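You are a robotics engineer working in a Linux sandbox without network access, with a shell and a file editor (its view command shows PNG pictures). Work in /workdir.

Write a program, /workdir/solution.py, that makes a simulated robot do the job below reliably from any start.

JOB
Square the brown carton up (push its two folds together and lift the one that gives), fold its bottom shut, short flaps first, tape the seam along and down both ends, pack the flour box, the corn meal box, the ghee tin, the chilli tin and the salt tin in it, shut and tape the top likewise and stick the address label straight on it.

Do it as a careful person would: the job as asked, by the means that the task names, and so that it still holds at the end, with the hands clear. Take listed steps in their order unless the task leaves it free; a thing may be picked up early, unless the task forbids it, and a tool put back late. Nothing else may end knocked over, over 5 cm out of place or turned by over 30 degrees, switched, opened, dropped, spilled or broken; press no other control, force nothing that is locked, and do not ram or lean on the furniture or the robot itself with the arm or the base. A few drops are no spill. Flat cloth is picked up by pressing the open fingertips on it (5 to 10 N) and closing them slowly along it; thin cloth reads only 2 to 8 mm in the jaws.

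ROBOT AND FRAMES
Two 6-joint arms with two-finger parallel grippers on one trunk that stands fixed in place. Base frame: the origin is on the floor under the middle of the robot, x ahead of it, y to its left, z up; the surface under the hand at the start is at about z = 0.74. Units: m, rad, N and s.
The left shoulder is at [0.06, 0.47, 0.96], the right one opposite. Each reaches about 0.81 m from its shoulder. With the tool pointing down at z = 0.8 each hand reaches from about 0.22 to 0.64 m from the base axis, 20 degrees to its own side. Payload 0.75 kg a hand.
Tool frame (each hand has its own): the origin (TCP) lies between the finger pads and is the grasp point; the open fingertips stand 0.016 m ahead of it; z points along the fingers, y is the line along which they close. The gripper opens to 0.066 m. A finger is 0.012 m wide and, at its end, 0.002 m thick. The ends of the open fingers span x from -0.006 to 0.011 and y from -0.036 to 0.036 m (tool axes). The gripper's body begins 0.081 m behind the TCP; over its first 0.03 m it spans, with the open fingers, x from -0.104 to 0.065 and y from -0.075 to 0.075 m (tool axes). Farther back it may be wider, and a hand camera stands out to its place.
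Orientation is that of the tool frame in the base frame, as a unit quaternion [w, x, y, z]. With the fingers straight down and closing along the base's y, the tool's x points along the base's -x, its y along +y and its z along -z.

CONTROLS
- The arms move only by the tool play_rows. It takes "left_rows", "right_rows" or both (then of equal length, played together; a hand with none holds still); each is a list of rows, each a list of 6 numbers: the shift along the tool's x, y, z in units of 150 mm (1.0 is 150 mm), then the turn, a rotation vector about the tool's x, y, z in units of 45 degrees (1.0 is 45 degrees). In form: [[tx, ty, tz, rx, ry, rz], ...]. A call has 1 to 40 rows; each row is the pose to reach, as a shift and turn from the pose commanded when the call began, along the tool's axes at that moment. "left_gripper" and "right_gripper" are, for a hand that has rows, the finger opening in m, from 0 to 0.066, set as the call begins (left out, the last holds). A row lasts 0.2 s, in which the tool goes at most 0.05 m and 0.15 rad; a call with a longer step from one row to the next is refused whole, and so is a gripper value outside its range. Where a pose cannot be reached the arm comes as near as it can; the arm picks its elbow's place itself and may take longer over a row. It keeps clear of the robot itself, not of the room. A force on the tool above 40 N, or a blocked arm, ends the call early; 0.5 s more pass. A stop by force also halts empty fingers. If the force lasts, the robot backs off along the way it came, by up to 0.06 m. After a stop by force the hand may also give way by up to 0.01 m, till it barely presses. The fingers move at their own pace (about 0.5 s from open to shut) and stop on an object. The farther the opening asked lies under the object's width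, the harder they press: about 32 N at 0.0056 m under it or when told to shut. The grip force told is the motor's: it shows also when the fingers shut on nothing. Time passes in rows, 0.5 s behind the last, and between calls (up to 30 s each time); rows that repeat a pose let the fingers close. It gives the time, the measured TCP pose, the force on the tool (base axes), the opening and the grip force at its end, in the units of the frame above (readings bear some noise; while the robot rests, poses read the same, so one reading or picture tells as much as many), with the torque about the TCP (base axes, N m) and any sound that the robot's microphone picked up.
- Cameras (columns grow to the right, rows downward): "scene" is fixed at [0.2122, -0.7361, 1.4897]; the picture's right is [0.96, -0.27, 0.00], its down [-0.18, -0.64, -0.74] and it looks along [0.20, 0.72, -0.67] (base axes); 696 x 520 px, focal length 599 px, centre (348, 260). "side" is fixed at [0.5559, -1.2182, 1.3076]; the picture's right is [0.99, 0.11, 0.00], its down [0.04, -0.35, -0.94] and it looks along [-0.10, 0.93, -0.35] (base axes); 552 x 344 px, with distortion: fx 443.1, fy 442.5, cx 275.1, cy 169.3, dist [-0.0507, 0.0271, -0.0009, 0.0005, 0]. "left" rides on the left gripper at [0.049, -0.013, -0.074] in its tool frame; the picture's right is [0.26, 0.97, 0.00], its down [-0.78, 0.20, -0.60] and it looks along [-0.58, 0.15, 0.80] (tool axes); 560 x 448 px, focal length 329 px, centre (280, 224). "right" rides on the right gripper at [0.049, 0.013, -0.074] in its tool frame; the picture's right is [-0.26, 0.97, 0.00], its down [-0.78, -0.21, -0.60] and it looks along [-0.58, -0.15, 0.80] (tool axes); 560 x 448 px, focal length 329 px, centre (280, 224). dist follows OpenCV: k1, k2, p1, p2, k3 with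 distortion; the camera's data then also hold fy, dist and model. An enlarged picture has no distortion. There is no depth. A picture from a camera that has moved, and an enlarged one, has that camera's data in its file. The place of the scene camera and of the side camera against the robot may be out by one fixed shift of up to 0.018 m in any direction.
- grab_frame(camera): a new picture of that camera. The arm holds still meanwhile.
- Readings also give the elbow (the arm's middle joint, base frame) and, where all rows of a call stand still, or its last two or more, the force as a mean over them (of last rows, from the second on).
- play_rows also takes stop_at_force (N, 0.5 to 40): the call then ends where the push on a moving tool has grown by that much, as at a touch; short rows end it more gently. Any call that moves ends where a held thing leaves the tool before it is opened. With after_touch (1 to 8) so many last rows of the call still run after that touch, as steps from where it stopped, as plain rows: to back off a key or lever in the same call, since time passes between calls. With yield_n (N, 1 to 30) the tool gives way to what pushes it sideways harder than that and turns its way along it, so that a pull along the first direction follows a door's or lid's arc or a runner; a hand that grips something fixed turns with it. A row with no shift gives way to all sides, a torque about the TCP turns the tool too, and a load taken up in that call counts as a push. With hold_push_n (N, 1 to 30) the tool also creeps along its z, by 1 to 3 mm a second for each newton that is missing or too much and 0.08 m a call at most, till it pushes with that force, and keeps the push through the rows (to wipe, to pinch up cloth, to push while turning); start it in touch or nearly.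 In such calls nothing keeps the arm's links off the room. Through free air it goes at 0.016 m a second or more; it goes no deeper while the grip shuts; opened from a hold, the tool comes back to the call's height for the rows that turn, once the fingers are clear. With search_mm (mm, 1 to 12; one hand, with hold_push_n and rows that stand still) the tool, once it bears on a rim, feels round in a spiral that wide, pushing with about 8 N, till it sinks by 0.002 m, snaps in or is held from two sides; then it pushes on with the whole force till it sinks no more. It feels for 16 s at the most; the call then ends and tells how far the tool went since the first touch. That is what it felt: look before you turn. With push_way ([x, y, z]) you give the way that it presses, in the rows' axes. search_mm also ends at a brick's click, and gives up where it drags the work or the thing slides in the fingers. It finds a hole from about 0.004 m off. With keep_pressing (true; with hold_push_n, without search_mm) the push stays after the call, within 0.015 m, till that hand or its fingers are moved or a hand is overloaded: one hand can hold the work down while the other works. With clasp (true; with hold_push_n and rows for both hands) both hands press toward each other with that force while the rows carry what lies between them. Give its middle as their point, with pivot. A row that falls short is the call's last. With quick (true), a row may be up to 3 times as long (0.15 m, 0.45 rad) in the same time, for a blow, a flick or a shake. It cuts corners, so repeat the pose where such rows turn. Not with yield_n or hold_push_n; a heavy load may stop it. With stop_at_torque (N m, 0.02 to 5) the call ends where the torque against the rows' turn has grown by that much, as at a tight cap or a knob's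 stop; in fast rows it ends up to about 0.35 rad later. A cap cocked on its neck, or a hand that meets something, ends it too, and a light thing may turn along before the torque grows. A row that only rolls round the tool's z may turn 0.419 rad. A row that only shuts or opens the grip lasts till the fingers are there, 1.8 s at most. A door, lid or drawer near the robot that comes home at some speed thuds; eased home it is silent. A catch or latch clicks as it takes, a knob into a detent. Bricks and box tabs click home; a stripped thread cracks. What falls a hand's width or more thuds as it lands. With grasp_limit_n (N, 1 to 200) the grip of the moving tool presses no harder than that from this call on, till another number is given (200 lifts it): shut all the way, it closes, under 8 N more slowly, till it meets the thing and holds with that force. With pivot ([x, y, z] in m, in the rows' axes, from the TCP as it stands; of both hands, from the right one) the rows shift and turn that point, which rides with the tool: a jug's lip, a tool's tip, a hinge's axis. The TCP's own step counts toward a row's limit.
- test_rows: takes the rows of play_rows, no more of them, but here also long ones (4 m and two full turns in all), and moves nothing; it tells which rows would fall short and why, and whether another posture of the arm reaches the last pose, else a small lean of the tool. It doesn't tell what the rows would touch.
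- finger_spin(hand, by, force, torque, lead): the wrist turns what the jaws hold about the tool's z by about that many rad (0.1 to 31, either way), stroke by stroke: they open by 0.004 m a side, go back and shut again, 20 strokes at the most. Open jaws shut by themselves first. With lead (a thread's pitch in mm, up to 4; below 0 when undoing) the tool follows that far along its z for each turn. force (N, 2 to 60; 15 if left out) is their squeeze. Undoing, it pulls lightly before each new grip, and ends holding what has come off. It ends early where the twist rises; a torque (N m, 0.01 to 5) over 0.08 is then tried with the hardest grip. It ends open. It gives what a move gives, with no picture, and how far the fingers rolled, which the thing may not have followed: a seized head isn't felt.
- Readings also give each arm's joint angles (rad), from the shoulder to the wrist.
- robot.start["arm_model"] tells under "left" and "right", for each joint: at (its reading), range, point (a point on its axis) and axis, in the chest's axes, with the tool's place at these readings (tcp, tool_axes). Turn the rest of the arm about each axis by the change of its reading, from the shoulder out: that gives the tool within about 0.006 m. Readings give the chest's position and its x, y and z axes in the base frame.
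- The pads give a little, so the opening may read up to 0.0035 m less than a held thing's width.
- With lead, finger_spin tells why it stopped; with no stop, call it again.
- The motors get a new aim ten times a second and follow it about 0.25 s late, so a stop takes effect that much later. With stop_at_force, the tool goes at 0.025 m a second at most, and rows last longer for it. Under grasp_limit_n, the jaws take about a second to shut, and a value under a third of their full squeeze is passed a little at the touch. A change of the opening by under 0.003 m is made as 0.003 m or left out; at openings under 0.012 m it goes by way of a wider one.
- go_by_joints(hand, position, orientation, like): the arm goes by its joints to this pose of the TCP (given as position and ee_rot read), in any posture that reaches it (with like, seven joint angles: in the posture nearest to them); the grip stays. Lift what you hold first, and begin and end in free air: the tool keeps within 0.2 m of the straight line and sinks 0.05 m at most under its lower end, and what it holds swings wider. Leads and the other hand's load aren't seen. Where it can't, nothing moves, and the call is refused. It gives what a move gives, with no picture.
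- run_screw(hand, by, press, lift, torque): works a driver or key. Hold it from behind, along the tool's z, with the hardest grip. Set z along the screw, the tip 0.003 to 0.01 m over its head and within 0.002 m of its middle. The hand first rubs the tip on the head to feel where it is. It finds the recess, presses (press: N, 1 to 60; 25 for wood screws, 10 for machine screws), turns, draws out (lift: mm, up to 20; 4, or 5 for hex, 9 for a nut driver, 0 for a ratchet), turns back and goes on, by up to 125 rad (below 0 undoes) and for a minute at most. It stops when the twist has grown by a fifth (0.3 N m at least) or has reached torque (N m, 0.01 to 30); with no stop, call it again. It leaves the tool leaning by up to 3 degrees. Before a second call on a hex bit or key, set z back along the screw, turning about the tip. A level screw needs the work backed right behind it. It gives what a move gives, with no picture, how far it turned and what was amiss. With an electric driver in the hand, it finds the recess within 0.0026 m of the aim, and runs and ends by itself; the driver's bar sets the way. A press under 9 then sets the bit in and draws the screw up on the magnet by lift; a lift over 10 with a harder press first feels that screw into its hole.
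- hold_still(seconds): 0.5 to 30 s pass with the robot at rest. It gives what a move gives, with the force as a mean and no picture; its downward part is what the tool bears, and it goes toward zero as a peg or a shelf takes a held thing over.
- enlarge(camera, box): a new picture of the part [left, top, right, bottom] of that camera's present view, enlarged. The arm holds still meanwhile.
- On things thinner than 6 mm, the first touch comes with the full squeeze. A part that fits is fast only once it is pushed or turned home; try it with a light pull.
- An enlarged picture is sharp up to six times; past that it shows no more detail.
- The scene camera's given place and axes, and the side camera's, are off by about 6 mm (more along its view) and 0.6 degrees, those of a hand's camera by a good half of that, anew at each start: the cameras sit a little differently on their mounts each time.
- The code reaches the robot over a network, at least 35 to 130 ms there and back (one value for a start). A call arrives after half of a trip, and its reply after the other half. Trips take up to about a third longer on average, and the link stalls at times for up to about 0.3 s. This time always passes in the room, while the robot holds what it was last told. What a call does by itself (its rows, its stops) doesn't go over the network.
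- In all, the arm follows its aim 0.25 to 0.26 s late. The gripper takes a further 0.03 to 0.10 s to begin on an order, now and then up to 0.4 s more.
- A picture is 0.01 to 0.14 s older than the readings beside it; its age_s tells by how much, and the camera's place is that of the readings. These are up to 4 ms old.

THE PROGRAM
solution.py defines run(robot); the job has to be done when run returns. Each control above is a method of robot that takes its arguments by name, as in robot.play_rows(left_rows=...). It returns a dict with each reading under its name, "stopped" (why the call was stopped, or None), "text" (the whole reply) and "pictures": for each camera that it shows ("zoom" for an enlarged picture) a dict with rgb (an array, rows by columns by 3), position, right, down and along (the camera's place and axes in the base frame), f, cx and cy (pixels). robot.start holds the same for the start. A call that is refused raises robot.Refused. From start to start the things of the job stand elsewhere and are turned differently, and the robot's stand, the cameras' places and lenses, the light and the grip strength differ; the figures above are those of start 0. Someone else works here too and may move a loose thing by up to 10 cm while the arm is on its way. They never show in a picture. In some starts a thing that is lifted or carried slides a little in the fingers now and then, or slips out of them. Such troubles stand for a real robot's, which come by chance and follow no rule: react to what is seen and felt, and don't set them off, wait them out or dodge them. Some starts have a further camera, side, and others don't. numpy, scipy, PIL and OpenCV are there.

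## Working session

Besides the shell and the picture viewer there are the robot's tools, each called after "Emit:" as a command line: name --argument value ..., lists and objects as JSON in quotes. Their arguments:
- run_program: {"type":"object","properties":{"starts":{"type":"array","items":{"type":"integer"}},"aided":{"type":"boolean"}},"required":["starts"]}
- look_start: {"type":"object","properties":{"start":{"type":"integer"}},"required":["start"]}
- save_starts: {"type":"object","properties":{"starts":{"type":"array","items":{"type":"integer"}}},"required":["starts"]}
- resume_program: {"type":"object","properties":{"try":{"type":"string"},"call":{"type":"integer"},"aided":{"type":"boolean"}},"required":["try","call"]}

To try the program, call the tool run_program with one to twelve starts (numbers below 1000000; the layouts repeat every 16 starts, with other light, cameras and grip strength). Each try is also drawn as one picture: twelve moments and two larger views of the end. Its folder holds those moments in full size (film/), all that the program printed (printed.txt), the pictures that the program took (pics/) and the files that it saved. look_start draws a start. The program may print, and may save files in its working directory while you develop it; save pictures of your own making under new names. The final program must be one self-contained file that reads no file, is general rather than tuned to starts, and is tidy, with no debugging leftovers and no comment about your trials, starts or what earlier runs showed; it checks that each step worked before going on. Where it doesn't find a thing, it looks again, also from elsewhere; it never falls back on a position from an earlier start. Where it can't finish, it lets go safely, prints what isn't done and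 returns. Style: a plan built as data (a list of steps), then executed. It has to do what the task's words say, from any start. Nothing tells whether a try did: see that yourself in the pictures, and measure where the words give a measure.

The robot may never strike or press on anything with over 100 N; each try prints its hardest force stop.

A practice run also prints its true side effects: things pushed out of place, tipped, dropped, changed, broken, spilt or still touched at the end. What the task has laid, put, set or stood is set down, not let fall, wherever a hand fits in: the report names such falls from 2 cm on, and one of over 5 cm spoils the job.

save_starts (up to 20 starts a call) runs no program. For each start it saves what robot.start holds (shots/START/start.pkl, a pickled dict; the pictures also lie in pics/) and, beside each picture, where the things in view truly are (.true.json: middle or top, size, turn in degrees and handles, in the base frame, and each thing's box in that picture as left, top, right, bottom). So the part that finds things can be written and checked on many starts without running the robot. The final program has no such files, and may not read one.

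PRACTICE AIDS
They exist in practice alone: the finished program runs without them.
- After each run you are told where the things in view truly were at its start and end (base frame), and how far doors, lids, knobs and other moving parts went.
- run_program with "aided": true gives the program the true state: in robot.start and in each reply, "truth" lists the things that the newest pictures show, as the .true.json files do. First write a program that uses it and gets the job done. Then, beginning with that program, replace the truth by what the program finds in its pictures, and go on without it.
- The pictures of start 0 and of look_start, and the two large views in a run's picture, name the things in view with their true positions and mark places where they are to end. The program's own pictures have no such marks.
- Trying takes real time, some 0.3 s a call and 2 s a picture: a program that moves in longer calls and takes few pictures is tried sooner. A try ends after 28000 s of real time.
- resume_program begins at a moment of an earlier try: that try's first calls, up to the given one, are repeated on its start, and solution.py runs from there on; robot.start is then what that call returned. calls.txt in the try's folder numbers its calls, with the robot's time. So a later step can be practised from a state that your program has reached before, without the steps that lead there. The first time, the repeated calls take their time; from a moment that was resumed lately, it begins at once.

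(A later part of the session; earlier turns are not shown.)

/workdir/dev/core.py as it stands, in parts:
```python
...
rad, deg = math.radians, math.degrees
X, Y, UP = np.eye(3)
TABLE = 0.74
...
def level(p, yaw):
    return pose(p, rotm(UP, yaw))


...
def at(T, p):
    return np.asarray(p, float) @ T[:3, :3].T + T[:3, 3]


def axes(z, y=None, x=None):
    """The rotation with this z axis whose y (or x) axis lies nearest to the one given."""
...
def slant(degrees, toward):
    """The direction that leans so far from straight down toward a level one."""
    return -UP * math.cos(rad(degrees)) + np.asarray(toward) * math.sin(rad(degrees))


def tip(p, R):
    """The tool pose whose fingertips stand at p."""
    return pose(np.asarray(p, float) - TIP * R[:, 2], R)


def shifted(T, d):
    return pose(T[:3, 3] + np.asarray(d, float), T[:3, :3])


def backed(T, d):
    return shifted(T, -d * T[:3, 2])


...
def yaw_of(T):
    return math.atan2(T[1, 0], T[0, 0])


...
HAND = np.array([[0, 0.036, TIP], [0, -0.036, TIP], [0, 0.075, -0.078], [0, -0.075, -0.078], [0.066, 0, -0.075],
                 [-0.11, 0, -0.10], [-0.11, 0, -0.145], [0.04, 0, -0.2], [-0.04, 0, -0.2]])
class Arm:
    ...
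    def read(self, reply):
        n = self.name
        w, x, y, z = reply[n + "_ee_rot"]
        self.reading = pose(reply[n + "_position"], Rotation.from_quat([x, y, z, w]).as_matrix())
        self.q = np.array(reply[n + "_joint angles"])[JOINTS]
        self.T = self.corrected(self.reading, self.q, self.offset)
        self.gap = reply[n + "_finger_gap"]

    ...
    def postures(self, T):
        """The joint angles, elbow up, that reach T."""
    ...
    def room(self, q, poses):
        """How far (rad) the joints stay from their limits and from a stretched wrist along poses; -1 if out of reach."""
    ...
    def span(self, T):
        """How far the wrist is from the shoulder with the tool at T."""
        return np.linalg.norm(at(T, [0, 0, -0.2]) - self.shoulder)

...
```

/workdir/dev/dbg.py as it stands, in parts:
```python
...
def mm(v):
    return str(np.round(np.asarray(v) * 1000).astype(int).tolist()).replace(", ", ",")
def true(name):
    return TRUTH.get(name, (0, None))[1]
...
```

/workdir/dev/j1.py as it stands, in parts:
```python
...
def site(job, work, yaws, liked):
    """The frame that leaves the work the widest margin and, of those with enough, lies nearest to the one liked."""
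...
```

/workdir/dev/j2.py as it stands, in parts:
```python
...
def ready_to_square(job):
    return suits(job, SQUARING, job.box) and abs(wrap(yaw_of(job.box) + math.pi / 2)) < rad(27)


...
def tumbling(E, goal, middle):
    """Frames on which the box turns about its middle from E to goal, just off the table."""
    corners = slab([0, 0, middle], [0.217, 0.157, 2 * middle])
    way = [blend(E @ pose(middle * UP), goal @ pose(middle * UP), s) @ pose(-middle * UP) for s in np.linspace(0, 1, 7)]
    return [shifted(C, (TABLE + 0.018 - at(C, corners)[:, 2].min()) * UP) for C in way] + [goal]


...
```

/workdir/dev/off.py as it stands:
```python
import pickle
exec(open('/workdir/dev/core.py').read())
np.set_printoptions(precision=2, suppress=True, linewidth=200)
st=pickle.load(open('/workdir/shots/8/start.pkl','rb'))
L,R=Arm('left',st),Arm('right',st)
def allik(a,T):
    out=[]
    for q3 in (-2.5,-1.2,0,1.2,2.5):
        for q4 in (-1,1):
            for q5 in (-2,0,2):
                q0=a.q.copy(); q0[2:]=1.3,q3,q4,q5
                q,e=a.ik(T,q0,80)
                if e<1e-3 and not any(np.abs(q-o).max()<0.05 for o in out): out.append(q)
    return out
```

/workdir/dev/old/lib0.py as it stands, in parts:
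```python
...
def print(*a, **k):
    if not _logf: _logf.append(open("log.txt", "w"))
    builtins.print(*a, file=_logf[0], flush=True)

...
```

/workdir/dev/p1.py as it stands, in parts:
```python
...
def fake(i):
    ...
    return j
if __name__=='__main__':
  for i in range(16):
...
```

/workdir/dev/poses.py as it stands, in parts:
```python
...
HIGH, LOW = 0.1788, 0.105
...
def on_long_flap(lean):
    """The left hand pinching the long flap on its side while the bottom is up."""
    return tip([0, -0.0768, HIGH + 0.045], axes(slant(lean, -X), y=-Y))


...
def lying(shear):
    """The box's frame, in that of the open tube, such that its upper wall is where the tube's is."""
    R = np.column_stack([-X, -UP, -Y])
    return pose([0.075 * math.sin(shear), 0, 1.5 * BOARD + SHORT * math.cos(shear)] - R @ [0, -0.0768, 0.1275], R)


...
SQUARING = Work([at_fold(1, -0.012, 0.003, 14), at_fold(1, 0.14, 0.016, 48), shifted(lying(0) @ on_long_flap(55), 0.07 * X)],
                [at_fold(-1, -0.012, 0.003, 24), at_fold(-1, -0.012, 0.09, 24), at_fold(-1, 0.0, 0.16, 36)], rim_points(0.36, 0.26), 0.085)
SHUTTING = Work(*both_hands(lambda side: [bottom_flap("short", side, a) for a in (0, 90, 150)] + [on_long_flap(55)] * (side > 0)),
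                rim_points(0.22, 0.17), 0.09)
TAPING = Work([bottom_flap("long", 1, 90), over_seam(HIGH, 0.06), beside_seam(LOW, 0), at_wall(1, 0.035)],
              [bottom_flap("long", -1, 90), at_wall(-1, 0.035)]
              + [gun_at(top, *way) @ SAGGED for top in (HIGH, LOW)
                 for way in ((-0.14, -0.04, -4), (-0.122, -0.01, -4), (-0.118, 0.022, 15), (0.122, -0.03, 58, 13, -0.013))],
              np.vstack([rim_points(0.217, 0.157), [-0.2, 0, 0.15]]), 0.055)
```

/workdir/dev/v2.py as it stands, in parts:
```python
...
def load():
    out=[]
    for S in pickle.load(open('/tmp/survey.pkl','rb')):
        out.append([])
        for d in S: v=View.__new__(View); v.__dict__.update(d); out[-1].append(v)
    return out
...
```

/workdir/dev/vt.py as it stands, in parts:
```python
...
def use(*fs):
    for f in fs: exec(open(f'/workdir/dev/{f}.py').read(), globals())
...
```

```bash
cd /workdir && ls runs | tail -20; python3 -c "
import json
d=json.load(open('shots/8/pics/000_scene.true.json'))
print([k for k in d])
for t in d['things']: print(t)
"; cat dev/old/e31.py dev/old/e33.py | head -120
```

```text
075_start8
076_start8
077_start8
078_start8
079_start8
080_start8
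081_start8
082_start8
083_start8
084_start8
085_start2
085_start3
085_start8
086_start2
086_start3
087_start3
088_start1
088_start12
088_start14
088_start15
['time_s', 'things']
{'name': 'brown carton', 'centre': [0.438, 0.176, 0.742], 'size': [0.21, 0.101, 0.004], 'yaw': -90.0, 'tilt': 0, 'foot_top_z': [0.74, 0.743], 'box': [311, 284, 422, 331]}
{'name': 'flour box', 'centre': [0.456, 0.448, 0.761], 'size': [0.054, 0.1, 0.042], 'yaw': -35.0, 'tilt': 0, 'foot_top_z': [0.74, 0.782], 'box': [463, 321, 533, 401]}
{'name': 'brown carton inside', 'top': [0.394, 0.176, 0.818], 'size': [0.198, 0.138], 'yaw': -90.0}
{'name': 'corn meal box', 'centre': [0.575, 0.519, 0.761], 'size': [0.054, 0.1, 0.042], 'yaw': 24.0, 'tilt': 0, 'foot_top_z': [0.74, 0.782], 'box': [465, 419, 547, 481]}
{'name': 'ghee tin', 'centre': [0.298, 0.356, 0.761], 'size': [0.054, 0.054, 0.042], 'yaw': -72.0, 'tilt': 0, 'foot_top_z': [0.74, 0.782], 'box': [470, 245, 506, 285]}
{'name': 'chilli tin', 'centre': [0.446, 0.635, 0.758], 'size': [0.046, 0.046, 0.036], 'yaw': -171.0, 'tilt': 0, 'foot_top_z': [0.74, 0.776], 'box': [600, 401, 642, 442]}
{'name': 'salt tin', 'centre': [0.28, 0.47, 0.758], 'size': [0.046, 0.046, 0.036], 'yaw': 159.0, 'tilt': 0, 'foot_top_z': [0.74, 0.776], 'box': [539, 272, 573, 306]}
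{'name': 'address label', 'centre': [0.438, -0.37, 0.815], 'size': [0.076, 0.114, 0.0], 'yaw': -64.0, 'tilt': 0, 'foot_top_z': [0.814, 0.816], 'box': [87, 110, 147, 151]}
{'name': 'brown carton back bottom flap', 'centre': [0.35, 0.026, 0.751], 'handles': [[0.32, -0.008, 0.751]], 'moves': 'turns', 'axis': [0.0, -1.0, 0.0], 'pivot': [0.388, 0.026, 0.751], 'now': 0.0, 'shut_open': [90.0, 0.0], 'box': [257, 175, 370, 244]}
{'name': 'brown carton right bottom flap', 'centre': [0.354, -0.004, 0.744], 'handles': [[0.324, 0.02, 0.744]], 'moves': 'turns', 'axis': [0.0, 1.0, -0.03], 'pivot': [0.392, -0.004, 0.744], 'now': -0.0, 'shut_open': [90.0, 0.0]}
{'name': 'brown carton front bottom flap', 'centre': [0.349, 0.176, 0.742], 'handles': [[0.32, 0.21, 0.742]], 'moves': 'turns', 'axis': [0.0, 1.0, 0.0], 'pivot': [0.388, 0.176, 0.742], 'now': 0.0, 'shut_open': [90.0, 0.0], 'box': [347, 221, 442, 286]}
{'name': 'brown carton back wall', 'centre': [0.439, 0.026, 0.751], 'moves': 'turns', 'axis': [-1.0, 0.0, 0.0], 'pivot': [0.439, -0.079, 0.749], 'now': 178.0, 'shut_open': [90.0, 0.0], 'box': [219, 198, 348, 285]}
{'name': 'brown carton left bottom flap', 'centre': [0.353, 0.206, 0.748], 'handles': [[0.324, 0.182, 0.749]], 'moves': 'turns', 'axis': [0.0, -1.0, 0.03], 'pivot': [0.392, 0.206, 0.748], 'now': 0.0, 'shut_open': [90.0, 0.0], 'box': [348, 221, 441, 286]}
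{'name': 'brown carton right wall', 'centre': [0.439, -0.004, 0.744], 'moves': 'turns', 'axis': [-1.0, 0.0, 0.0], 'pivot': [0.438, 0.071, 0.743], 'now': 2.0, 'shut_open': [90.0, 0.0]}
{'name': 'brown carton left wall', 'centre': [0.438, 0.206, 0.748], 'moves': 'turns', 'axis': [-1.0, 0.0, 0.0], 'pivot': [0.438, 0.131, 0.749], 'now': 2.0, 'shut_open': [90.0, 0.0], 'box': [315, 247, 421, 327]}
{'name': 'brown carton back top flap', 'centre': [0.527, 0.026, 0.751], 'handles': [[0.557, 0.026, 0.751]], 'moves': 'turns', 'axis': [0.0, 1.0, 0.0], 'pivot': [0.489, 0.026, 0.751], 'now': 0.0, 'shut_open': [90.0, 0.0], 'box': [191, 232, 312, 316]}
RESUME = 67
def main(b):
    L, R = b.L, b.R; top = 0.105
    b.took(b.robot.hold_still(seconds=0.5))
    B = box_frame(b, rad(150)); lead = B[:3, 0]
    H = true_grip(b); hold_gun(R, H)
    press = lambda z, s=0.035: B @ tip([s, 0, top + z], axes(slant(20, -X), x=X))
    def go(pts, push, tag, bias=0, **k):
        b.move({R: [swung(gun_at(B, s, top + z, phi), at(B, [s, 0, 0]), UP, rad(bias)) @ H for s, z, phi in pts]}, pushes={R: push}, step=k.pop("step", 0.008), **k)
        G = inv(B) @ R.T @ inv(H); r = at(G, ROLLER) - top * UP
        t = truth(b).get("red tape gun"); x = ""
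        if t:
            c, h = at(inv(B), t["centre"]), at(inv(B), t["handles"][0]); d = unit(c - h)
            x = f"phi {deg(math.atan2(-d[0], -d[2])) - 10.1:.0f} side {deg(math.asin(d[1])):.1f} tilt {t['tilt']} yaw {t['yaw']}"
        print(tag, pts[-1], mm(r), "gap", round(R.gap * 1000, 1), x, b.last["stopped"] or "")
    look = lambda s, z: snap(b, "scene", at(B, [s, 0, top + z]), 0.07)
    p = -4
    go([(-0.15, -0.02, p), (-0.14, -0.055, p)], 0 * UP, "beside", step=0.02); b.settle(R)
    go([(-0.1216, -0.055, p)], 2 * lead, f"wall")
    go([(-0.1216, -0.055, p)], 7 * lead, f"wall", rest=2)
    for z in (-0.04, -0.025, -0.01): go([(-0.1216, z, p)], 7 * lead + 1 * UP, "up")
    go([(-0.122, -0.002, 2)], 5 * lead + 2 * UP, "edge")
    go([(-0.125, 0.01, 8), (-0.118, 0.022, 15)], 1 * lead + 3 * UP, "edge")
    go([(-0.105, 0.022, 16), (-0.095, 0.016, 16)], 1 * lead - 3 * UP, "top")
    go([(-0.045, 0.016, 12)], -7 * UP, "top"); look(-0.11, -0.04)
    b.move({L: press(0.01)}, rest=1)
    b.move({L: [press(0.03, 0.06), press(0.07, 0.12), shifted(press(0.08, 0.12), -0.16 * B[:3, 1])]})
    side = lambda z, s=0.0: B @ tip([s, -0.05, top + z], axes(slant(48, Y), x=-Y))
    b.ready(L, [shifted(side(0.05), -0.04 * B[:3, 1]), side(0)])
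    b.move({L: side(0.025)}, grips={L: 0.05})
    b.move({L: side(0.004)}, pushes={L: -14 * UP}, step=0.01); state(b, "side")
    go([(0.0, 0.016, 16), (0.06, 0.016, 24), (0.10, 0.016, 32)], -7 * UP, "top")
    pn = 60; k = 6
    go([(0.115, 0.014, 42), (0.128, 0.010, pn - 6)], -3.5 * UP, "edge", k / 2)
    go([(0.126, -0.004, pn)], -1 * UP - 2 * lead, "edge", k)
    go([(0.120, -0.004, pn)], -1 * UP - 5.5 * lead, "edge", k)
    for z in (-0.02, -0.035, -0.05): go([(0.120, z, pn)], -1 * UP - 5.5 * lead, "wall", k)
    for phi in (52, 46, 38, 30):
        go([(0.120, z, phi)], -1 * UP - 5 * lead, "cut", k)
        if "snap" in str(b.last.get("heard")): break
    go([(0.14, z, phi)], 0 * UP, "off")
    b.move({R: [shifted(R.aim, 0.13 * B[:3, 1] + 0.02 * UP), shifted(R.aim, 0.2 * B[:3, 1] + 0.15 * UP)]}, step=0.02); state(b, "away")
    b.move({L: side(0.01)}); b.move({L: [side(0.05), shifted(side(0.08), 0.1 * Y)]})
    T = look_pose("left", at(B, [0.26, -0.05, 0.26]), at(B, [0.08, 0, 0.08]), -UP)
    b.ready(b.L, [T]); snap(b, "left")
RESUME = 71
def true_gun(b, G):
    """true gun pose, G being a guess"""
    t = truth(b).get("red tape gun")
    if not t: return None
    c, h = np.array(t["centre"]), np.array(t["handles"][0]); d = unit(c - h)
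    ct = math.cos(rad(t["tilt"]))
    best = min((abs(z[2] - ct) + 0.02 * np.linalg.norm(z - G[:3, 2]), tuple(z)) for z in (rotm(d, a) @ unit(G[:3, 2] - d * (d @ G[:3, 2])) for a in np.radians(np.arange(-20, 20, 0.25))))
    z = np.array(best[1]); x = rotm(z, -math.atan2(0.0167, 0.0937)) @ d
    return pose(c, axes(z, x=x))
def main(b):
    L, R = b.L, b.R; top = 0.105
    b.took(b.robot.hold_still(seconds=0.5))
    B = box_frame(b, rad(150)); lead = B[:3, 0]
    H = tip([-0.038, -0.016, -0.026], rotm(UP, rad(2.2)) @ axes(slant(46.4, X), y=-Y))
    def go(pts, push, tag, bias=0, **k):
        b.move({R: [swung(gun_at(B, s, top + z, phi), at(B, [s, 0, 0]), UP, rad(bias)) @ H for s, z, phi in pts]}, pushes={R: push}, step=k.pop("step", 0.008), **k)
        G = inv(B) @ R.T @ inv(H); r = at(G, ROLLER) - top * UP
        T = true_gun(b, R.T @ inv(H)); x = ""
        if T is not None:
            T = inv(B) @ T; x = f"true {mm(at(T, ROLLER) - top * UP)} axis {np.round(T[:3, 2], 2)} phi {deg(math.atan2(-T[0, 0], -T[2, 0])):.0f}"
        print(tag, pts[-1], mm(r), "gap", round(R.gap * 1000, 1), x, b.last["stopped"] or "")
    side = lambda z, s=0.0: B @ tip([s, -0.05, top + z], axes(slant(48, Y), x=-Y))
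    look = lambda: snap(b, "side", at(B, [0.12, 0, top - 0.03]), 0.06)
    pn = 58; k = 13
    go([(0.10, 0.016, 32)], -7 * UP, "top")
    go([(0.115, 0.014, 42), (0.128, 0.010, pn - 6)], -3.5 * UP, "edge", k * 0.6)
    go([(0.128, -0.004, pn)], -1 * UP - 2 * lead, "edge", k)
    go([(0.122, 0.0, pn)], -1 * UP - 7 * lead, "edge", k); look()
    for z in (-0.012, -0.024, -0.036): go([(0.122, z, pn)], -1 * UP - 7 * lead, "wall", k)
    look()
    go([(0.13, -0.036, pn)], 0 * UP, "off", k)
    go([(0.13, -0.04, pn)], 0 * UP, "off", k)
    go([(0.122, -0.04, pn)], -7 * lead, "again", k, rest=3); look()
    go([(0.122, -0.052, pn - 3)], -7 * lead, "again", k, rest=3)
    go([(0.14, -0.04, pn)], 0 * UP, "off", k)
    b.move({R: [shifted(R.aim, 0.13 * B[:3, 1] + 0.02 * UP), shifted(R.aim, 0.2 * B[:3, 1] + 0.15 * UP)]}, step=0.02); state(b, "away")
    b.move({L: side(0.01)}); b.move({L: [side(0.05), shifted(side(0.08), 0.1 * Y)]})
    T = look_pose("left", at(B, [0.26, -0.05, 0.26]), at(B, [0.08, 0, 0.08]), -UP)
    b.ready(b.L, [T]); snap(b, "left")
```

View /workdir/start0/pics/000_scene.png

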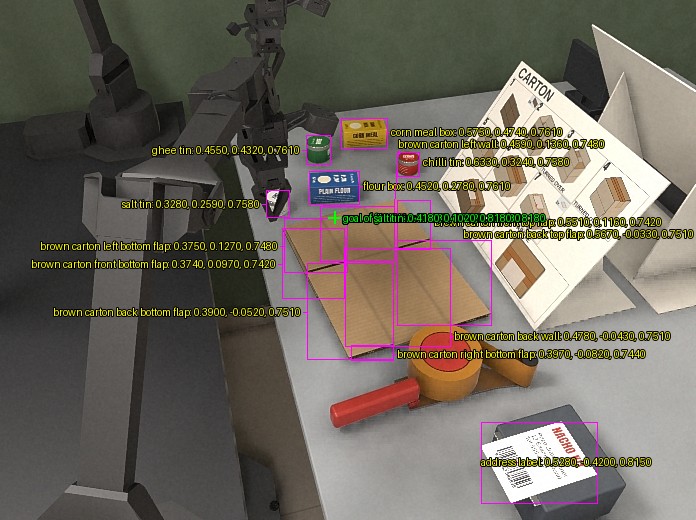

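```bash
cd /workdir/dev && cat > /tmp/a1.py <<'E'
exec(open('/workdir/dev/p1.py').read().split("if __name__")[0]); use('j2')
def log(*a): pass
for i in range(16):
    j=fake(i); F=j.box if ready_to_square(j) else site(j,SQUARING,range(-110,-69,10),j.box)
    B=site(j,TAPING,range(135,171,5),level([j.near+0.14,0.02,TABLE],rad(153))); S=site(j,SHUTTING,[90],B)
    E=shifted(F,0.07*F[:3,0])@lying(0.1)
    out=[]
    for lean in (35,45,55,65,75):
        H=on_long_flap(lean); poses=[C@H for C in [E]+tumbling(E,S,0.1275)]
        poses=[shifted(backed(poses[0],0.075),0.06*UP),backed(poses[0],0.07)]+poses
        r=[(round(j.L.room(q,poses),2)) for q in j.L.postures(poses[0])]
        out.append((lean,r,round(max(j.L.span(T) for T in poses),2),round(min(j.L.span(T) for T in poses),2)))
    print(i,mm(F[:2,3]),round(deg(yaw_of(F))),mm(S[:2,3]),out)
E
python3 /tmp/a1.py; python3 -c "
exec(open('/workdir/dev/off.py').read()); print(L.limits)"
```

```text
0 [435,70] -80 [400,10] [(35, [-1.0, np.float64(0.49)], np.float64(0.57), np.float64(0.37)), (45, [-1.0, -1.0], np.float64(0.55), np.float64(0.33)), (55, [-1.0, -1.0], np.float64(0.52), np.float64(0.3)), (65, [np.float64(0.34), -1.0], np.float64(0.51), np.float64(0.28)), (75, [np.float64(0.53), -1.0], np.float64(0.49), np.float64(0.29))]
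1 [375,10] -91 [401,10] [(35, [-1.0, np.float64(0.42)], np.float64(0.57), np.float64(0.37)), (45, [-1.0, -1.0], np.float64(0.55), np.float64(0.33)), (55, [-1.0, -1.0], np.float64(0.53), np.float64(0.3)), (65, [np.float64(0.41)], np.float64(0.51), np.float64(0.29)), (75, [np.float64(0.54), -1.0], np.float64(0.49), np.float64(0.29))]
2 [340,170] -90 [365,50] [(35, [-1.0, np.float64(0.34)], np.float64(0.52), np.float64(0.22)), (45, [-1.0, -1.0], np.float64(0.5), np.float64(0.17)), (55, [-1.0, -1.0], np.float64(0.48), np.float64(0.14)), (65, [np.float64(0.02)], np.float64(0.46), np.float64(0.13)), (75, [np.float64(0.11), -1.0], np.float64(0.44), np.float64(0.15))]
3 [385,130] -90 [380,10] [(35, [-1.0, np.float64(0.35)], np.float64(0.56), np.float64(0.25)), (45, [-1.0, -1.0], np.float64(0.53), np.float64(0.21)), (55, [-1.0, -1.0], np.float64(0.51), np.float64(0.19)), (65, [np.float64(0.25), -1.0], np.float64(0.49), np.float64(0.19)), (75, [np.float64(0.3), -1.0], np.float64(0.48), np.float64(0.21))]
4 [425,120] -90 [400,0] [(35, [-1.0, np.float64(0.3)], np.float64(0.58), np.float64(0.26)), (45, [np.float64(0.08), np.float64(0.08)], np.float64(0.55), np.float64(0.23)), (55, [-1.0, -1.0], np.float64(0.53), np.float64(0.21)), (65, [np.float64(0.35), -1.0], np.float64(0.51), np.float64(0.22)), (75, [np.float64(0.38), -1.0], np.float64(0.5), np.float64(0.24))]
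5 [445,70] -90 [400,10] [(35, [-1.0, np.float64(0.32)], np.float64(0.57), np.float64(0.31)), (45, [-1.0, -1.0], np.float64(0.55), np.float64(0.28)), (55, [-1.0, -1.0], np.float64(0.52), np.float64(0.27)), (65, [np.float64(0.49), -1.0], np.float64(0.51), np.float64(0.27)), (75, [np.float64(0.5), -1.0], np.float64(0.49), np.float64(0.29))]
6 [405,100] -110 [380,10] [(35, [-1.0, -1.0], np.float64(0.56), np.float64(0.18)), (45, [-1.0, -1.0], np.float64(0.53), np.float64(0.18)), (55, [np.float64(0.28), -1.0], np.float64(0.51), np.float64(0.2)), (65, [np.float64(0.34), -1.0], np.float64(0.49), np.float64(0.24)), (75, [np.float64(0.35), -1.0], np.float64(0.48), np.float64(0.28))]
7 [395,61] -109 [365,0] [(35, [-1.0, -1.0], np.float64(0.55), np.float64(0.22)), (45, [-1.0], np.float64(0.53), np.float64(0.21)), (55, [np.float64(0.35), -1.0], np.float64(0.5), np.float64(0.22)), (65, [np.float64(0.39), -1.0], np.float64(0.48), np.float64(0.25)), (75, [np.float64(0.4), -1.0], np.float64(0.47), np.float64(0.29))]
8 [438,101] -90 [340,-10] [(35, [-1.0, np.float64(0.36)], np.float64(0.54), np.float64(0.28)), (45, [-1.0, -1.0], np.float64(0.51), np.float64(0.25)), (55, [-1.0, -1.0], np.float64(0.49), np.float64(0.24)), (65, [np.float64(0.41), -1.0], np.float64(0.47), np.float64(0.24)), (75, [np.float64(0.44), -1.0], np.float64(0.45), np.float64(0.26))]
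9 [415,50] -90 [400,10] [(35, [-1.0, np.float64(0.36)], np.float64(0.57), np.float64(0.33)), (45, [-1.0, -1.0], np.float64(0.55), np.float64(0.3)), (55, [-1.0, -1.0], np.float64(0.52), np.float64(0.27)), (65, [np.float64(0.45), -1.0], np.float64(0.51), np.float64(0.27)), (75, [np.float64(0.51), -1.0], np.float64(0.49), np.float64(0.28))]
10 [361,41] -110 [340,-10] [(35, [-1.0, -1.0], np.float64(0.54), np.float64(0.23)), (45, [-1.0, -1.0], np.float64(0.51), np.float64(0.21)), (55, [np.float64(0.34), -1.0], np.float64(0.49), np.float64(0.22)), (65, [np.float64(0.38), -1.0], np.float64(0.47), np.float64(0.24)), (75, [np.float64(0.41), -1.0], np.float64(0.45), np.float64(0.28))]
11 [481,109] -81 [445,-10] [(35, [-1.0, -1.0], np.float64(0.62), np.float64(0.33)), (45, [-1.0, -1.0], np.float64(0.59), np.float64(0.3)), (55, [-1.0, -1.0], np.float64(0.57), np.float64(0.28)), (65, [np.float64(0.41), -1.0], np.float64(0.55), np.float64(0.27)), (75, [np.float64(0.43), -1.0], np.float64(0.54), np.float64(0.29))]
12 [403,70] -110 [378,10] [(35, [-1.0, -1.0], np.float64(0.56), np.float64(0.21)), (45, [-1.0, -1.0], np.float64(0.53), np.float64(0.2)), (55, [np.float64(0.34), -1.0], np.float64(0.51), np.float64(0.22)), (65, [np.float64(0.38), -1.0], np.float64(0.49), np.float64(0.25)), (75, [np.float64(0.39), -1.0], np.float64(0.47), np.float64(0.29))]
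13 [450,60] -100 [395,10] [(35, [-1.0, -1.0], np.float64(0.57), np.float64(0.27)), (45, [-1.0, -1.0], np.float64(0.54), np.float64(0.26)), (55, [np.float64(0.37), -1.0], np.float64(0.52), np.float64(0.26)), (65, [np.float64(0.48), -1.0], np.float64(0.5), np.float64(0.28)), (75, [np.float64(0.48), -1.0], np.float64(0.49), np.float64(0.31))]
14 [483,160] -90 [428,30] [(35, [-1.0, -1.0], np.float64(0.58), np.float64(0.24)), (45, [-1.0, -1.0], np.float64(0.56), np.float64(0.22)), (55, [np.float64(0.35), -1.0], np.float64(0.54), np.float64(0.22)), (65, [np.float64(0.38), -1.0], np.float64(0.52), np.float64(0.24)), (75, [np.float64(0.41), -1.0], np.float64(0.51), np.float64(0.27))]
15 [418,130] -70 [403,10] [(35, [-1.0, np.float64(0.51)], np.float64(0.57), np.float64(0.37)), (45, [-1.0, np.float64(0.33)], np.float64(0.55), np.float64(0.32)), (55, [-1.0, -1.0], np.float64(0.53), np.float64(0.28)), (65, [-1.0, -1.0], np.float64(0.51), np.float64(0.26)), (75, [np.float64(0.42)], np.float64(0.5), np.float64(0.24))]
[[-3.05  3.05]
 [-1.82  1.22]
 [ 0.03  3.11]
 [-3.05  3.05]
 [-1.83  2.2 ]
 [-3.05  3.05]]
```

```bash
cd /workdir/dev && cat > /tmp/a1.py <<'E'
exec(open('/workdir/dev/p1.py').read().split("if __name__")[0]); use('j2')
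def log(*a): pass
for i in range(16):
    j=fake(i); F=j.box if ready_to_square(j) else site(j,SQUARING,range(-110,-69,10),j.box)
    B=site(j,TAPING,range(135,171,5),level([j.near+0.14,0.02,TABLE],rad(153))); S=site(j,SHUTTING,[90],B)
    E=shifted(F,0.07*F[:3,0])@lying(0.1)
    out=[]
    for arm in j.arms:
      for lean in (10,25,40):
        H=tip([0, -0.0768, HIGH + 0.045], axes(slant(lean, -arm.side*X), y=-Y)); poses=[C@H for C in [E]+tumbling(E,S,0.1275)]
        poses=[shifted(backed(poses[0],0.075),0.06*UP),backed(poses[0],0.07)]+poses
        r=max([arm.room(q,poses) for q in arm.postures(poses[0])]+[-1])
        out.append(f"{arm.name[0]}{lean}: {r:5.2f} {min(arm.span(T) for T in poses):.2f}-{max(arm.span(T) for T in poses):.2f} x{min(at(T,HAND)[:,0].min() for T in poses):.2f}")
    print(i,mm(F[:2,3]),round(deg(yaw_of(F))),mm(S[:2,3]),' | '.join(out))
E
python3 /tmp/a1.py; cat old/e10.py old/e12.py old/e13.py
```

```text
0 [435,70] -80 [400,10] l10: -1.00 0.49-0.64 x0.06 | l25:  0.38 0.42-0.60 x0.06 | l40:  0.36 0.35-0.56 x0.08 | r10: -1.00 0.35-0.65 x0.07 | r25: -1.00 0.29-0.61 x0.09 | r40: -1.00 0.25-0.57 x0.14
1 [375,10] -91 [401,10] l10: -1.00 0.49-0.64 x-0.02 | l25:  0.38 0.41-0.60 x-0.00 | l40: -1.00 0.34-0.56 x0.03 | r10: -1.00 0.37-0.65 x-0.02 | r25: -1.00 0.29-0.61 x-0.01 | r40: -1.00 0.22-0.57 x0.03
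2 [340,170] -90 [365,50] l10:  0.49 0.34-0.59 x-0.05 | l25:  0.61 0.27-0.55 x-0.04 | l40: -1.00 0.19-0.51 x-0.01 | r10: -1.00 0.52-0.66 x-0.05 | r25: -1.00 0.45-0.61 x-0.04 | r40: -1.00 0.38-0.57 x-0.00
3 [385,130] -90 [380,10] l10: -1.00 0.37-0.63 x-0.00 | l25:  0.50 0.30-0.58 x0.01 | l40: -1.00 0.23-0.54 x0.04 | r10: -1.00 0.48-0.64 x-0.00 | r25: -1.00 0.40-0.60 x0.01 | r40: -1.00 0.34-0.56 x0.04
4 [425,120] -90 [400,0] l10: -1.00 0.38-0.64 x0.04 | l25:  0.30 0.30-0.60 x0.05 | l40: -1.00 0.24-0.56 x0.08 | r10: -1.00 0.46-0.64 x0.04 | r25: -1.00 0.39-0.60 x0.05 | r40: -1.00 0.33-0.56 x0.08
5 [445,70] -90 [400,10] l10: -1.00 0.43-0.64 x0.06 | l25:  0.39 0.36-0.60 x0.07 | l40: -1.00 0.30-0.56 x0.10 | r10: -1.00 0.41-0.65 x0.06 | r25: -1.00 0.34-0.61 x0.07 | r40: -1.00 0.28-0.57 x0.10
6 [405,100] -110 [380,10] l10: -1.00 0.27-0.63 x0.02 | l25: -1.00 0.21-0.58 x0.04 | l40: -1.00 0.18-0.54 x0.07 | r10: -1.00 0.55-0.64 x-0.01 | r25: -1.00 0.50-0.60 x-0.01 | r40: -1.00 0.43-0.56 x0.00
7 [395,61] -109 [365,0] l10: -1.00 0.31-0.62 x0.00 | l25:  0.38 0.25-0.58 x0.03 | l40:  0.06 0.21-0.54 x0.06 | r10: -1.00 0.51-0.62 x-0.02 | r25: -1.00 0.46-0.58 x-0.02 | r40: -1.00 0.39-0.54 x-0.01
8 [438,101] -90 [340,-10] l10: -1.00 0.40-0.61 x0.05 | l25:  0.57 0.32-0.57 x0.06 | l40: -1.00 0.27-0.53 x0.09 | r10: -1.00 0.44-0.60 x0.05 | r25: -1.00 0.37-0.56 x0.06 | r40: -1.00 0.31-0.52 x0.09
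9 [415,50] -90 [400,10] l10: -1.00 0.45-0.64 x0.03 | l25:  0.38 0.37-0.60 x0.04 | l40: -1.00 0.31-0.56 x0.07 | r10: -1.00 0.39-0.65 x0.03 | r25: -1.00 0.32-0.61 x0.04 | r40: -1.00 0.26-0.57 x0.07
10 [361,41] -110 [340,-10] l10: -1.00 0.33-0.61 x-0.03 | l25:  0.44 0.26-0.57 x-0.00 | l40: -1.00 0.22-0.53 x0.03 | r10: -1.00 0.50-0.60 x-0.05 | r25: -1.00 0.44-0.56 x-0.05 | r40: -1.00 0.38-0.52 x-0.04
11 [481,109] -81 [445,-10] l10: -1.00 0.45-0.68 x0.11 | l25: -1.00 0.38-0.64 x0.11 | l40: -1.00 0.32-0.60 x0.13 | r10: -1.00 0.40-0.67 x0.11 | r25: -1.00 0.34-0.63 x0.13 | r40:  0.07 0.31-0.59 x0.18
12 [403,70] -110 [378,10] l10: -1.00 0.30-0.62 x0.01 | l25:  0.33 0.24-0.58 x0.04 | l40: -1.00 0.20-0.54 x0.07 | r10: -1.00 0.53-0.64 x-0.01 | r25: -1.00 0.47-0.60 x-0.01 | r40: -1.00 0.40-0.55 x-0.00
13 [450,60] -100 [395,10] l10: -1.00 0.37-0.63 x0.05 | l25:  0.42 0.31-0.59 x0.08 | l40: -1.00 0.26-0.55 x0.11 | r10: -1.00 0.47-0.65 x0.05 | r25: -1.00 0.40-0.61 x0.05 | r40: -1.00 0.33-0.57 x0.07
14 [483,160] -90 [428,30] l10: -1.00 0.34-0.64 x0.09 | l25:  0.21 0.27-0.61 x0.11 | l40: -1.00 0.23-0.57 x0.14 | r10: -1.00 0.50-0.68 x0.09 | r25: -1.00 0.43-0.64 x0.11 | r40: -1.00 0.38-0.60 x0.14
15 [418,130] -70 [403,10] l10: -1.00 0.49-0.64 x0.06 | l25:  0.36 0.42-0.60 x0.06 | l40:  0.46 0.35-0.56 x0.07 | r10: -1.00 0.35-0.65 x0.08 | r25: -1.00 0.30-0.61 x0.12 | r40: -1.00 0.28-0.57 x0.17
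def main(b):
    sync(b)
    rng = np.random.default_rng(1)
    D = []
    cur = {}
    for i in range(70):
        W = {}
        for n, s in (("left", 1), ("right", -1)):
            a = b.arms[n]
            while True:
                if i % 5 == 0:
                    p = [rng.uniform(0.32, 0.55), s * rng.uniform(0.1, 0.4), rng.uniform(0.98, 1.1)]
                    R = Rot.from_rotvec(rng.uniform(-0.6, 0.6, 3)).as_matrix() @ axes(-UP, y=[0, 1, 0])
                    T = pose(p, R)
                else:
                    T = pose(cur[n][:3, 3] + rng.uniform(-0.05, 0.05, 3), Rot.from_rotvec(rng.uniform(-0.25, 0.25, 3)).as_matrix() @ cur[n][:3, :3])
                q, e = a.kin.ik(T, a.q)
                if e < 2e-4 and abs(q[4]) > 0.35 and q[2] > 0.35 and np.abs(q - a.q).max() < 1.5: break
            W[n] = T
            if i % 5 == 0: cur[n] = T
        q0 = {n: a.q.copy() for n, a in b.arms.items()}
        b.move(left=W["left"], right=W["right"], step=0.02, turn=0.1, rest=1)
        for n, a in b.arms.items():
            # the model's own offset cancels: IK of the command against IK of the reading
            D.append((n, q0[n], a.kin.ik(a.cmd, a.q)[0], a.kin.ik(a.T, a.q)[0], a.q.copy(), a.F.copy(), a.M.copy(), a.cmd.copy(), a.T.copy(), b.last["stopped"]))
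    pickle.dump(D, open("id.pkl", "wb"))
def box(b):
    T = truth(b); l = np.array(T["brown carton left wall"]["centre"]); r = np.array(T["brown carton right wall"]["centre"])
    c = (l + r) / 2; u = l - r; u[2] = 0
    return c, unit(u)
def main(b):
    sync(b); L, R = b.L, b.R
    b.took(b.robot.hold_still(seconds=0.5))
    c, u = box(b); print(c, u)
    hz = 0.866 + 0.0465
    def flap(arm, a, r, t, off=0.006):
        s = arm.side; a = rad(a)
        d = math.cos(a) * UP - s * math.sin(a) * u; n = math.sin(a) * UP + s * math.cos(a) * u
        H = np.array([c[0], c[1], hz]) + s * 0.105 * u
        return tip(H + r * d + off * n, axes(slant(t, -s * u), y=u))
    for arm in b.arms: b.ready(arm, [shifted(flap(arm, 0, 0.06, 35, 0.03), 0.05 * UP), flap(arm, 0, 0.06, 35), flap(arm, 130, 0.035, 15)])
    b.move({arm: flap(arm, 0, 0.06, 35, 0.03) for arm in b.arms}, grips={L: 0, R: 0}); state(b, "beside")
    for aa in ([0, 20, 40], [60, 75, 90], [105, 120], [135]):
        b.move({arm: [flap(arm, a, np.interp(a, [0, 90, 130], [0.06, 0.05, 0.04]), np.interp(a, [0, 60, 120], [35, 30, 15])) for a in aa] for arm in b.arms}, step=0.01); brief(b); state(b, str(aa[-1]))
    both(b, c + 0.08 * UP, 0.2)
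    b.took(b.robot.hold_still(seconds=8)); state(b, "held")
    b.move({arm: [flap(arm, 90, 0.04, 15), flap(arm, 90, 0.04, 15, 0.10)] for arm in b.arms}, step=0.015); state(b, "off")
    for t in (2, 10, 20):
        b.took(b.robot.hold_still(seconds=t)); state(b, f"+{t}")
    both(b, c + 0.08 * UP, 0.2)
def box(b):
    T = truth(b); l = np.array(T["brown carton left wall"]["centre"]); r = np.array(T["brown carton right wall"]["centre"])
    c = (l + r) / 2; u = l - r; u[2] = 0
    return c, unit(u)
def main(b):
    sync(b); L, R = b.L, b.R
    b.took(b.robot.hold_still(seconds=0.5))
    c, u = box(b); print(c, u)
    hz = 0.866 + 0.0465
    def flap(arm, a, r, t, off=0.004):
        s = arm.side; a = rad(a)
        d = math.cos(a) * UP - s * math.sin(a) * u; n = math.sin(a) * UP + s * math.cos(a) * u
        H = np.array([c[0], c[1], hz]) + s * 0.105 * u
        return tip(H + r * d + off * n, axes(slant(t, -s * u), y=u))
    for top, hold in ((150, 10), (150, 30), (165, 30)):
        b.move({arm: [flap(arm, a, np.interp(a, [90, 130], [0.045, 0.04]), np.interp(a, [90, 130], [15, 8])) for a in (70, 90, 110, 130, top)] for arm in b.arms}, pushes={arm: 2 * arm.side * u - 2 * UP for arm in b.arms}, step=0.01); brief(b); state(b, f"at {top}")
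        b.took(b.robot.hold_still(seconds=hold)); state(b, f"held {hold}")
        b.move({arm: [flap(arm, 120, 0.04, 10), flap(arm, 90, 0.04, 15), flap(arm, 90, 0.04, 15, 0.04)] for arm in b.arms}, step=0.015); state(b, "off")
    b.move({arm: flap(arm, 90, 0.04, 15, 0.12) for arm in b.arms})
    both(b, c + 0.08 * UP, 0.2)
```

```bash
cd /workdir/dev && cat old/e11.py old/r1.py old/r2.py; grep -n "clasp_turn" -r old | head; sed -n 1,200p old/s3.py
```

```text
def main(b):
    sync(b); L, R = b.L, b.R
    o, ex, ey = tframe(b); c = o + 0.078 * UP
    clasp_turn(b, c, -ex, np.array([0.42, 0.05, 0.74 + 0.1275]), Y, math.pi / 2, 0.905, swing=-20, spot=(-0.004, 0.035), tilt=3)
    state(b); print(truth(b))
    both(b, [0.42, 0.05, 0.87], 0.25)
exec(open('core.py').read())
import pickle
S = pickle.load(open('/workdir/shots/8/start.pkl','rb'))
L, R = Arm('left', S), Arm('right', S)
mid = np.array([0, 0, 0.1])
def wrist(arm, T): return np.linalg.norm(at(T, [0,0,-0.2]) - [0.06, 0.47*arm.side, 0.96])
for az in (150, 180):
  B = level([0.37, 0.01, TABLE], rad(az))
  E = B @ swung(pose(-mid + 0.1086 * UP), 0.1086 * UP, Y, -rad(90))
  goal = level([0.385, 0.0, TABLE], rad(150)) @ pose([0, 0, 0.1788], rotm(Y, math.pi))
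  def between(s):
    M = blend(E @ pose(mid), goal @ pose(mid), s) @ pose(-mid)
    low = min(at(M, [x, 0, z])[2] for x in (-0.109, 0.109) for z in (0, 0.179))
    return shifted(M, (TABLE + 0.015 - low) * UP)
  for arm in (L, R):
    for name, p, n, u in (("short", [0.105,0,0.03], X, Y), ("long-", [0,-0.075,0.03], Y, X), ("long+", [0,0.075,0.03], Y, X)):
      for lean in (-50,-30,30,50):
        for f in (1,-1):
          Hh = tip(p, axes(UP*math.cos(rad(lean)) + u*math.sin(rad(lean)), y=f*n))
          path = [backed(E@Hh,0.06), E@Hh] + [between(s)@Hh for s in np.linspace(0,1,7)] + [goal@Hh]
          if path[1][2,2] > 0.1: continue
          r = max([arm.room(q, path) for q in arm.postures(path[0])] or [-2])
          if r > 0.1: print(az, arm.name, name, lean, f, round(r,2), "wrist", round(max(wrist(arm,T) for T in path),3), np.round(at(path[0],[0,0,-0.2]),2), "x", np.round(path[1][:3,0],1))
exec(open('off.py').read())
B = level([0.394, 0.034, TABLE], rad(146)); rim = 0.1025
def flap(arm, a, off=0.005, lean=50, side=0):
    s = -arm.side; t = rad(a); r = np.interp(a, [-50, 0, 30, 90], [0.06, 0.064, 0.064, 0.05])
    d = math.cos(t) * UP - s * math.sin(t) * Y; n = math.sin(t) * UP + s * math.cos(t) * Y
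    return B @ tip(rim * UP + s * 0.075 * Y + r * d + off * n, rotm(UP, rad(side)) @ axes(slant(lean, -s * Y), x=s * Y))
for lean in (50, 60, 25):
  P = [shifted(backed(flap(R, -50, 0.025, lean), 0.05), 0.04 * UP)] + [flap(R, a, lean=lean) for a in (-50, 0, 45, 90)]
  for T in P: print(lean, [q for q in R.postures(T) if abs(q[3]) < 1.6])
  print([R.room(q, P) for q in R.postures(P[0])])
old/s1.py:54:def clasp_turn(b, c, u, goal, goal_u, angle, lift, swing=-25, spot=(0, 0.02), tilt=32):
old/e11.py:4:    clasp_turn(b, c, -ex, np.array([0.42, 0.05, 0.74 + 0.1275]), Y, math.pi / 2, 0.905, swing=-20, spot=(-0.004, 0.035), tilt=3)
old/e9.py:6:    clasp_turn(b, c, -ex, np.array([0.42, 0.0, 0.74 + 0.1275]), Y, math.pi / 2, 0.905)
def frames(b, tag):
    T = truth(b); c = T.get("brown carton"); i = T.get("brown carton inside")
    print(tag, c and (mm(c["centre"]), c["yaw"], c["tilt"]), i and (mm(i["top"]), i["yaw"]), "L", mm(b.L.lag), "R", mm(b.R.lag), "gap", b.L.gap, b.R.gap)
def state(b, tag=""):
    T = truth(b); out = []
    for n, t in T.items():
        if n == "brown carton": out.append(f"C{mm(t['centre'])} y{t['yaw']:.0f} t{t['tilt']}")
        elif "top flap" in n: out.append(n.split()[2][0].upper() + f"t={t['now']:.0f}")
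    print("   ", tag, " ".join(sorted(out)))
def splay(b, B, rim, upto):
    def flap(arm, a, r, t, off=0.004):
        s = -arm.side; a = rad(a)
        d = math.cos(a) * UP + s * math.sin(a) * Y; n = math.sin(a) * UP - s * math.cos(a) * Y
        return B @ tip(rim * UP + s * 0.075 * Y + r * d + off * n, axes(slant(t, -s * Y), x=s * Y))
    t = 38
    off = lambda a: 0.004 + max(0, 0.017 * math.tan(rad(t - a)))
    for arm in b.arms: b.ready(arm, [shifted(flap(arm, 0, 0.06, t, 0.03), 0.06 * UP)] + [flap(arm, a, 0.06, t) for a in (0, 45, 90)])
    b.move({arm: flap(arm, 0, 0.06, t, 0.028) for arm in b.arms}, grips={b.L: 0.05, b.R: 0.05})
    f = {arm: 0.0 for arm in b.arms}
    for a, more in ((0, 1), (8, 3), (16, 1), (25, 0), (35, 0), (48, 0), (62, 0), (76, 0), (90, 0), (105, 0)):
        if a > upto: break
        n = {arm: B[:3, :3] @ (-arm.side * math.cos(rad(max(a, t))) * Y - math.sin(rad(max(a, t))) * UP) for arm in b.arms}
        b.move({arm: flap(arm, a, 0.06, t, off(a)) for arm in b.arms}, pushes={arm: (f[arm] + more) * n[arm] for arm in b.arms}, step=0.012)
        for arm in b.arms: f[arm] = np.clip(f[arm] + more + 0.8 * (arm.lag @ n[arm]) / arm.give(n[arm]), 0, 14)
        print(f"{a} f={f[b.L]:.1f} {f[b.R]:.1f}", mm(b.L.lag), mm(b.R.lag)); state(b)
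    both(b, at(B, rim * UP), 0.2)
    b.move({arm: [flap(arm, 60, 0.06, t), flap(arm, 30, 0.06, t, 0.02), shifted(flap(arm, 20, 0.06, t, 0.02), 0.08 * UP)] for arm in b.arms}, step=0.02); state(b, "off")
def follow(b, stages, pose_of, normal_of, most=14):
    f = {arm: 0.0 for arm in b.arms}
    for a, more in stages:
        n = {arm: normal_of(arm, a) for arm in b.arms}
        b.move({arm: pose_of(arm, a) for arm in b.arms}, pushes={arm: (f[arm] + more) * n[arm] for arm in b.arms}, step=0.012)
        if b.last["stopped"]: break
        for arm in b.arms: f[arm] = np.clip(f[arm] + more + 0.8 * (arm.lag @ n[arm]) / arm.give(n[arm]), 0, most)
        print(f"{a} f={f[b.L]:.1f} {f[b.R]:.1f}", mm(b.L.lag), mm(b.R.lag), end=""); state(b)
def short_top(b, B, rim, upto):
    def flap(arm, a, off=0.005):
        s = arm.side; r = np.interp(a, [0, 90], [0.062, 0.045]); t = rad(a)
        d = math.cos(t) * UP - s * math.sin(t) * X; n = math.sin(t) * UP + s * math.cos(t) * X
        z = slant(np.interp(a, [0, 120], [30, 15]), -X) if s > 0 else unit(slant(20, -Y) + 0.1 * X)
        return B @ tip(rim * UP + s * 0.105 * X + r * d + off * n - 0.01 * Y, axes(z, x=Y if s < 0 else -Y))
    normal = lambda arm, a: B[:3, :3] @ (-arm.side * math.cos(rad(a)) * X - math.sin(rad(a)) * UP)
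    for arm in b.arms: b.ready(arm, [shifted(flap(arm, 0, 0.03), 0.06 * UP)] + [flap(arm, a) for a in (0, 45, 90, 125)])
    b.move({arm: flap(arm, 0, 0.025) for arm in b.arms}, grips={b.L: 0, b.R: 0})
    follow(b, [(a, m) for a, m in ((0, 1), (8, 3), (16, 1), (25, 0), (35, 0), (48, 0), (62, 0), (76, 0), (90, 0), (102, 0), (114, 0), (125, 0)) if a <= upto], flap, normal)
    both(b, at(B, rim * UP), 0.2)
    b.move({arm: [flap(arm, 80), flap(arm, 50, 0.015), shifted(flap(arm, 40, 0.02), 0.08 * UP)] for arm in b.arms}, step=0.02); state(b, "off")
def long_top(b, B, rim):
    def flap(arm, a, off=0.005):
        s = -arm.side; t = rad(a); r = np.interp(a, [30, 90], [0.062, 0.05])
        lean = np.interp(a, [-12, 20, 70], [0, 20, 28])
        if a > 0:
            p = rim * UP + s * 0.075 * Y + r * (math.cos(t) * UP - s * math.sin(t) * Y) + off * (math.sin(t) * UP + s * math.cos(t) * Y)
        else:
            p = (rim + 0.077 * math.cos(t) - 0.016) * UP + s * (0.075 - 0.077 * math.sin(t) + off + 0.003) * Y
        return B @ tip(p - s * 0.032 * X, axes(slant(lean, -s * Y), x=s * Y))
    normal = lambda arm, a: B[:3, :3] @ (arm.side * math.cos(rad(max(a, 0))) * Y - math.sin(rad(max(a, 0))) * UP)
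    for arm in b.arms: b.ready(arm, [shifted(flap(arm, -50, 0.025), 0.06 * UP)] + [flap(arm, a) for a in (-50, 0, 45, 90)])
    b.move({arm: flap(arm, -50, 0.025) for arm in b.arms}, grips={b.L: 0.066, b.R: 0.066})
    follow(b, ((-50, 0), (-36, 1), (-22, 1), (-8, 1), (4, 0), (16, 0), (28, 0), (40, 0), (52, 0), (64, 0), (77, 0), (90, 0), (90, 0)), flap, normal)
    both(b, at(B, rim * UP), 0.18)
    b.move({arm: [flap(arm, 60), flap(arm, 30, 0.02), shifted(flap(arm, 20, 0.035), 0.05 * UP)] for arm in b.arms}, step=0.02); state(b, "off")
def true_box(b):
    T = truth(b); g = lambda n: T.get("brown carton" + n)
    if g(""): yaw = rad(g("")["yaw"])
    else:
        a = next(g(n)["axis"] for n in (" back top flap", " front top flap", " back bottom flap", " front bottom flap") if g(n)); yaw = math.atan2(a[1], a[0])
    for p, q in ((" left wall", " right wall"), ("", " back wall")):
        if g(p) and g(q):
            c = (np.array(g(p)["centre"]) + g(q)["centre"]) / 2; c[2] = TABLE
            return c, yaw
    for p, q in ((" left top flap", " right top flap"), (" front top flap", " back top flap"), (" left bottom flap", " right bottom flap"), (" front bottom flap", " back bottom flap")):
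        if g(p) and g(q):
            c = (np.array(g(p)["pivot"]) + g(q)["pivot"]) / 2; c[2] = TABLE
            return c, yaw
    t = g(" inside"); return np.array([t["top"][0], t["top"][1], TABLE]), yaw
```

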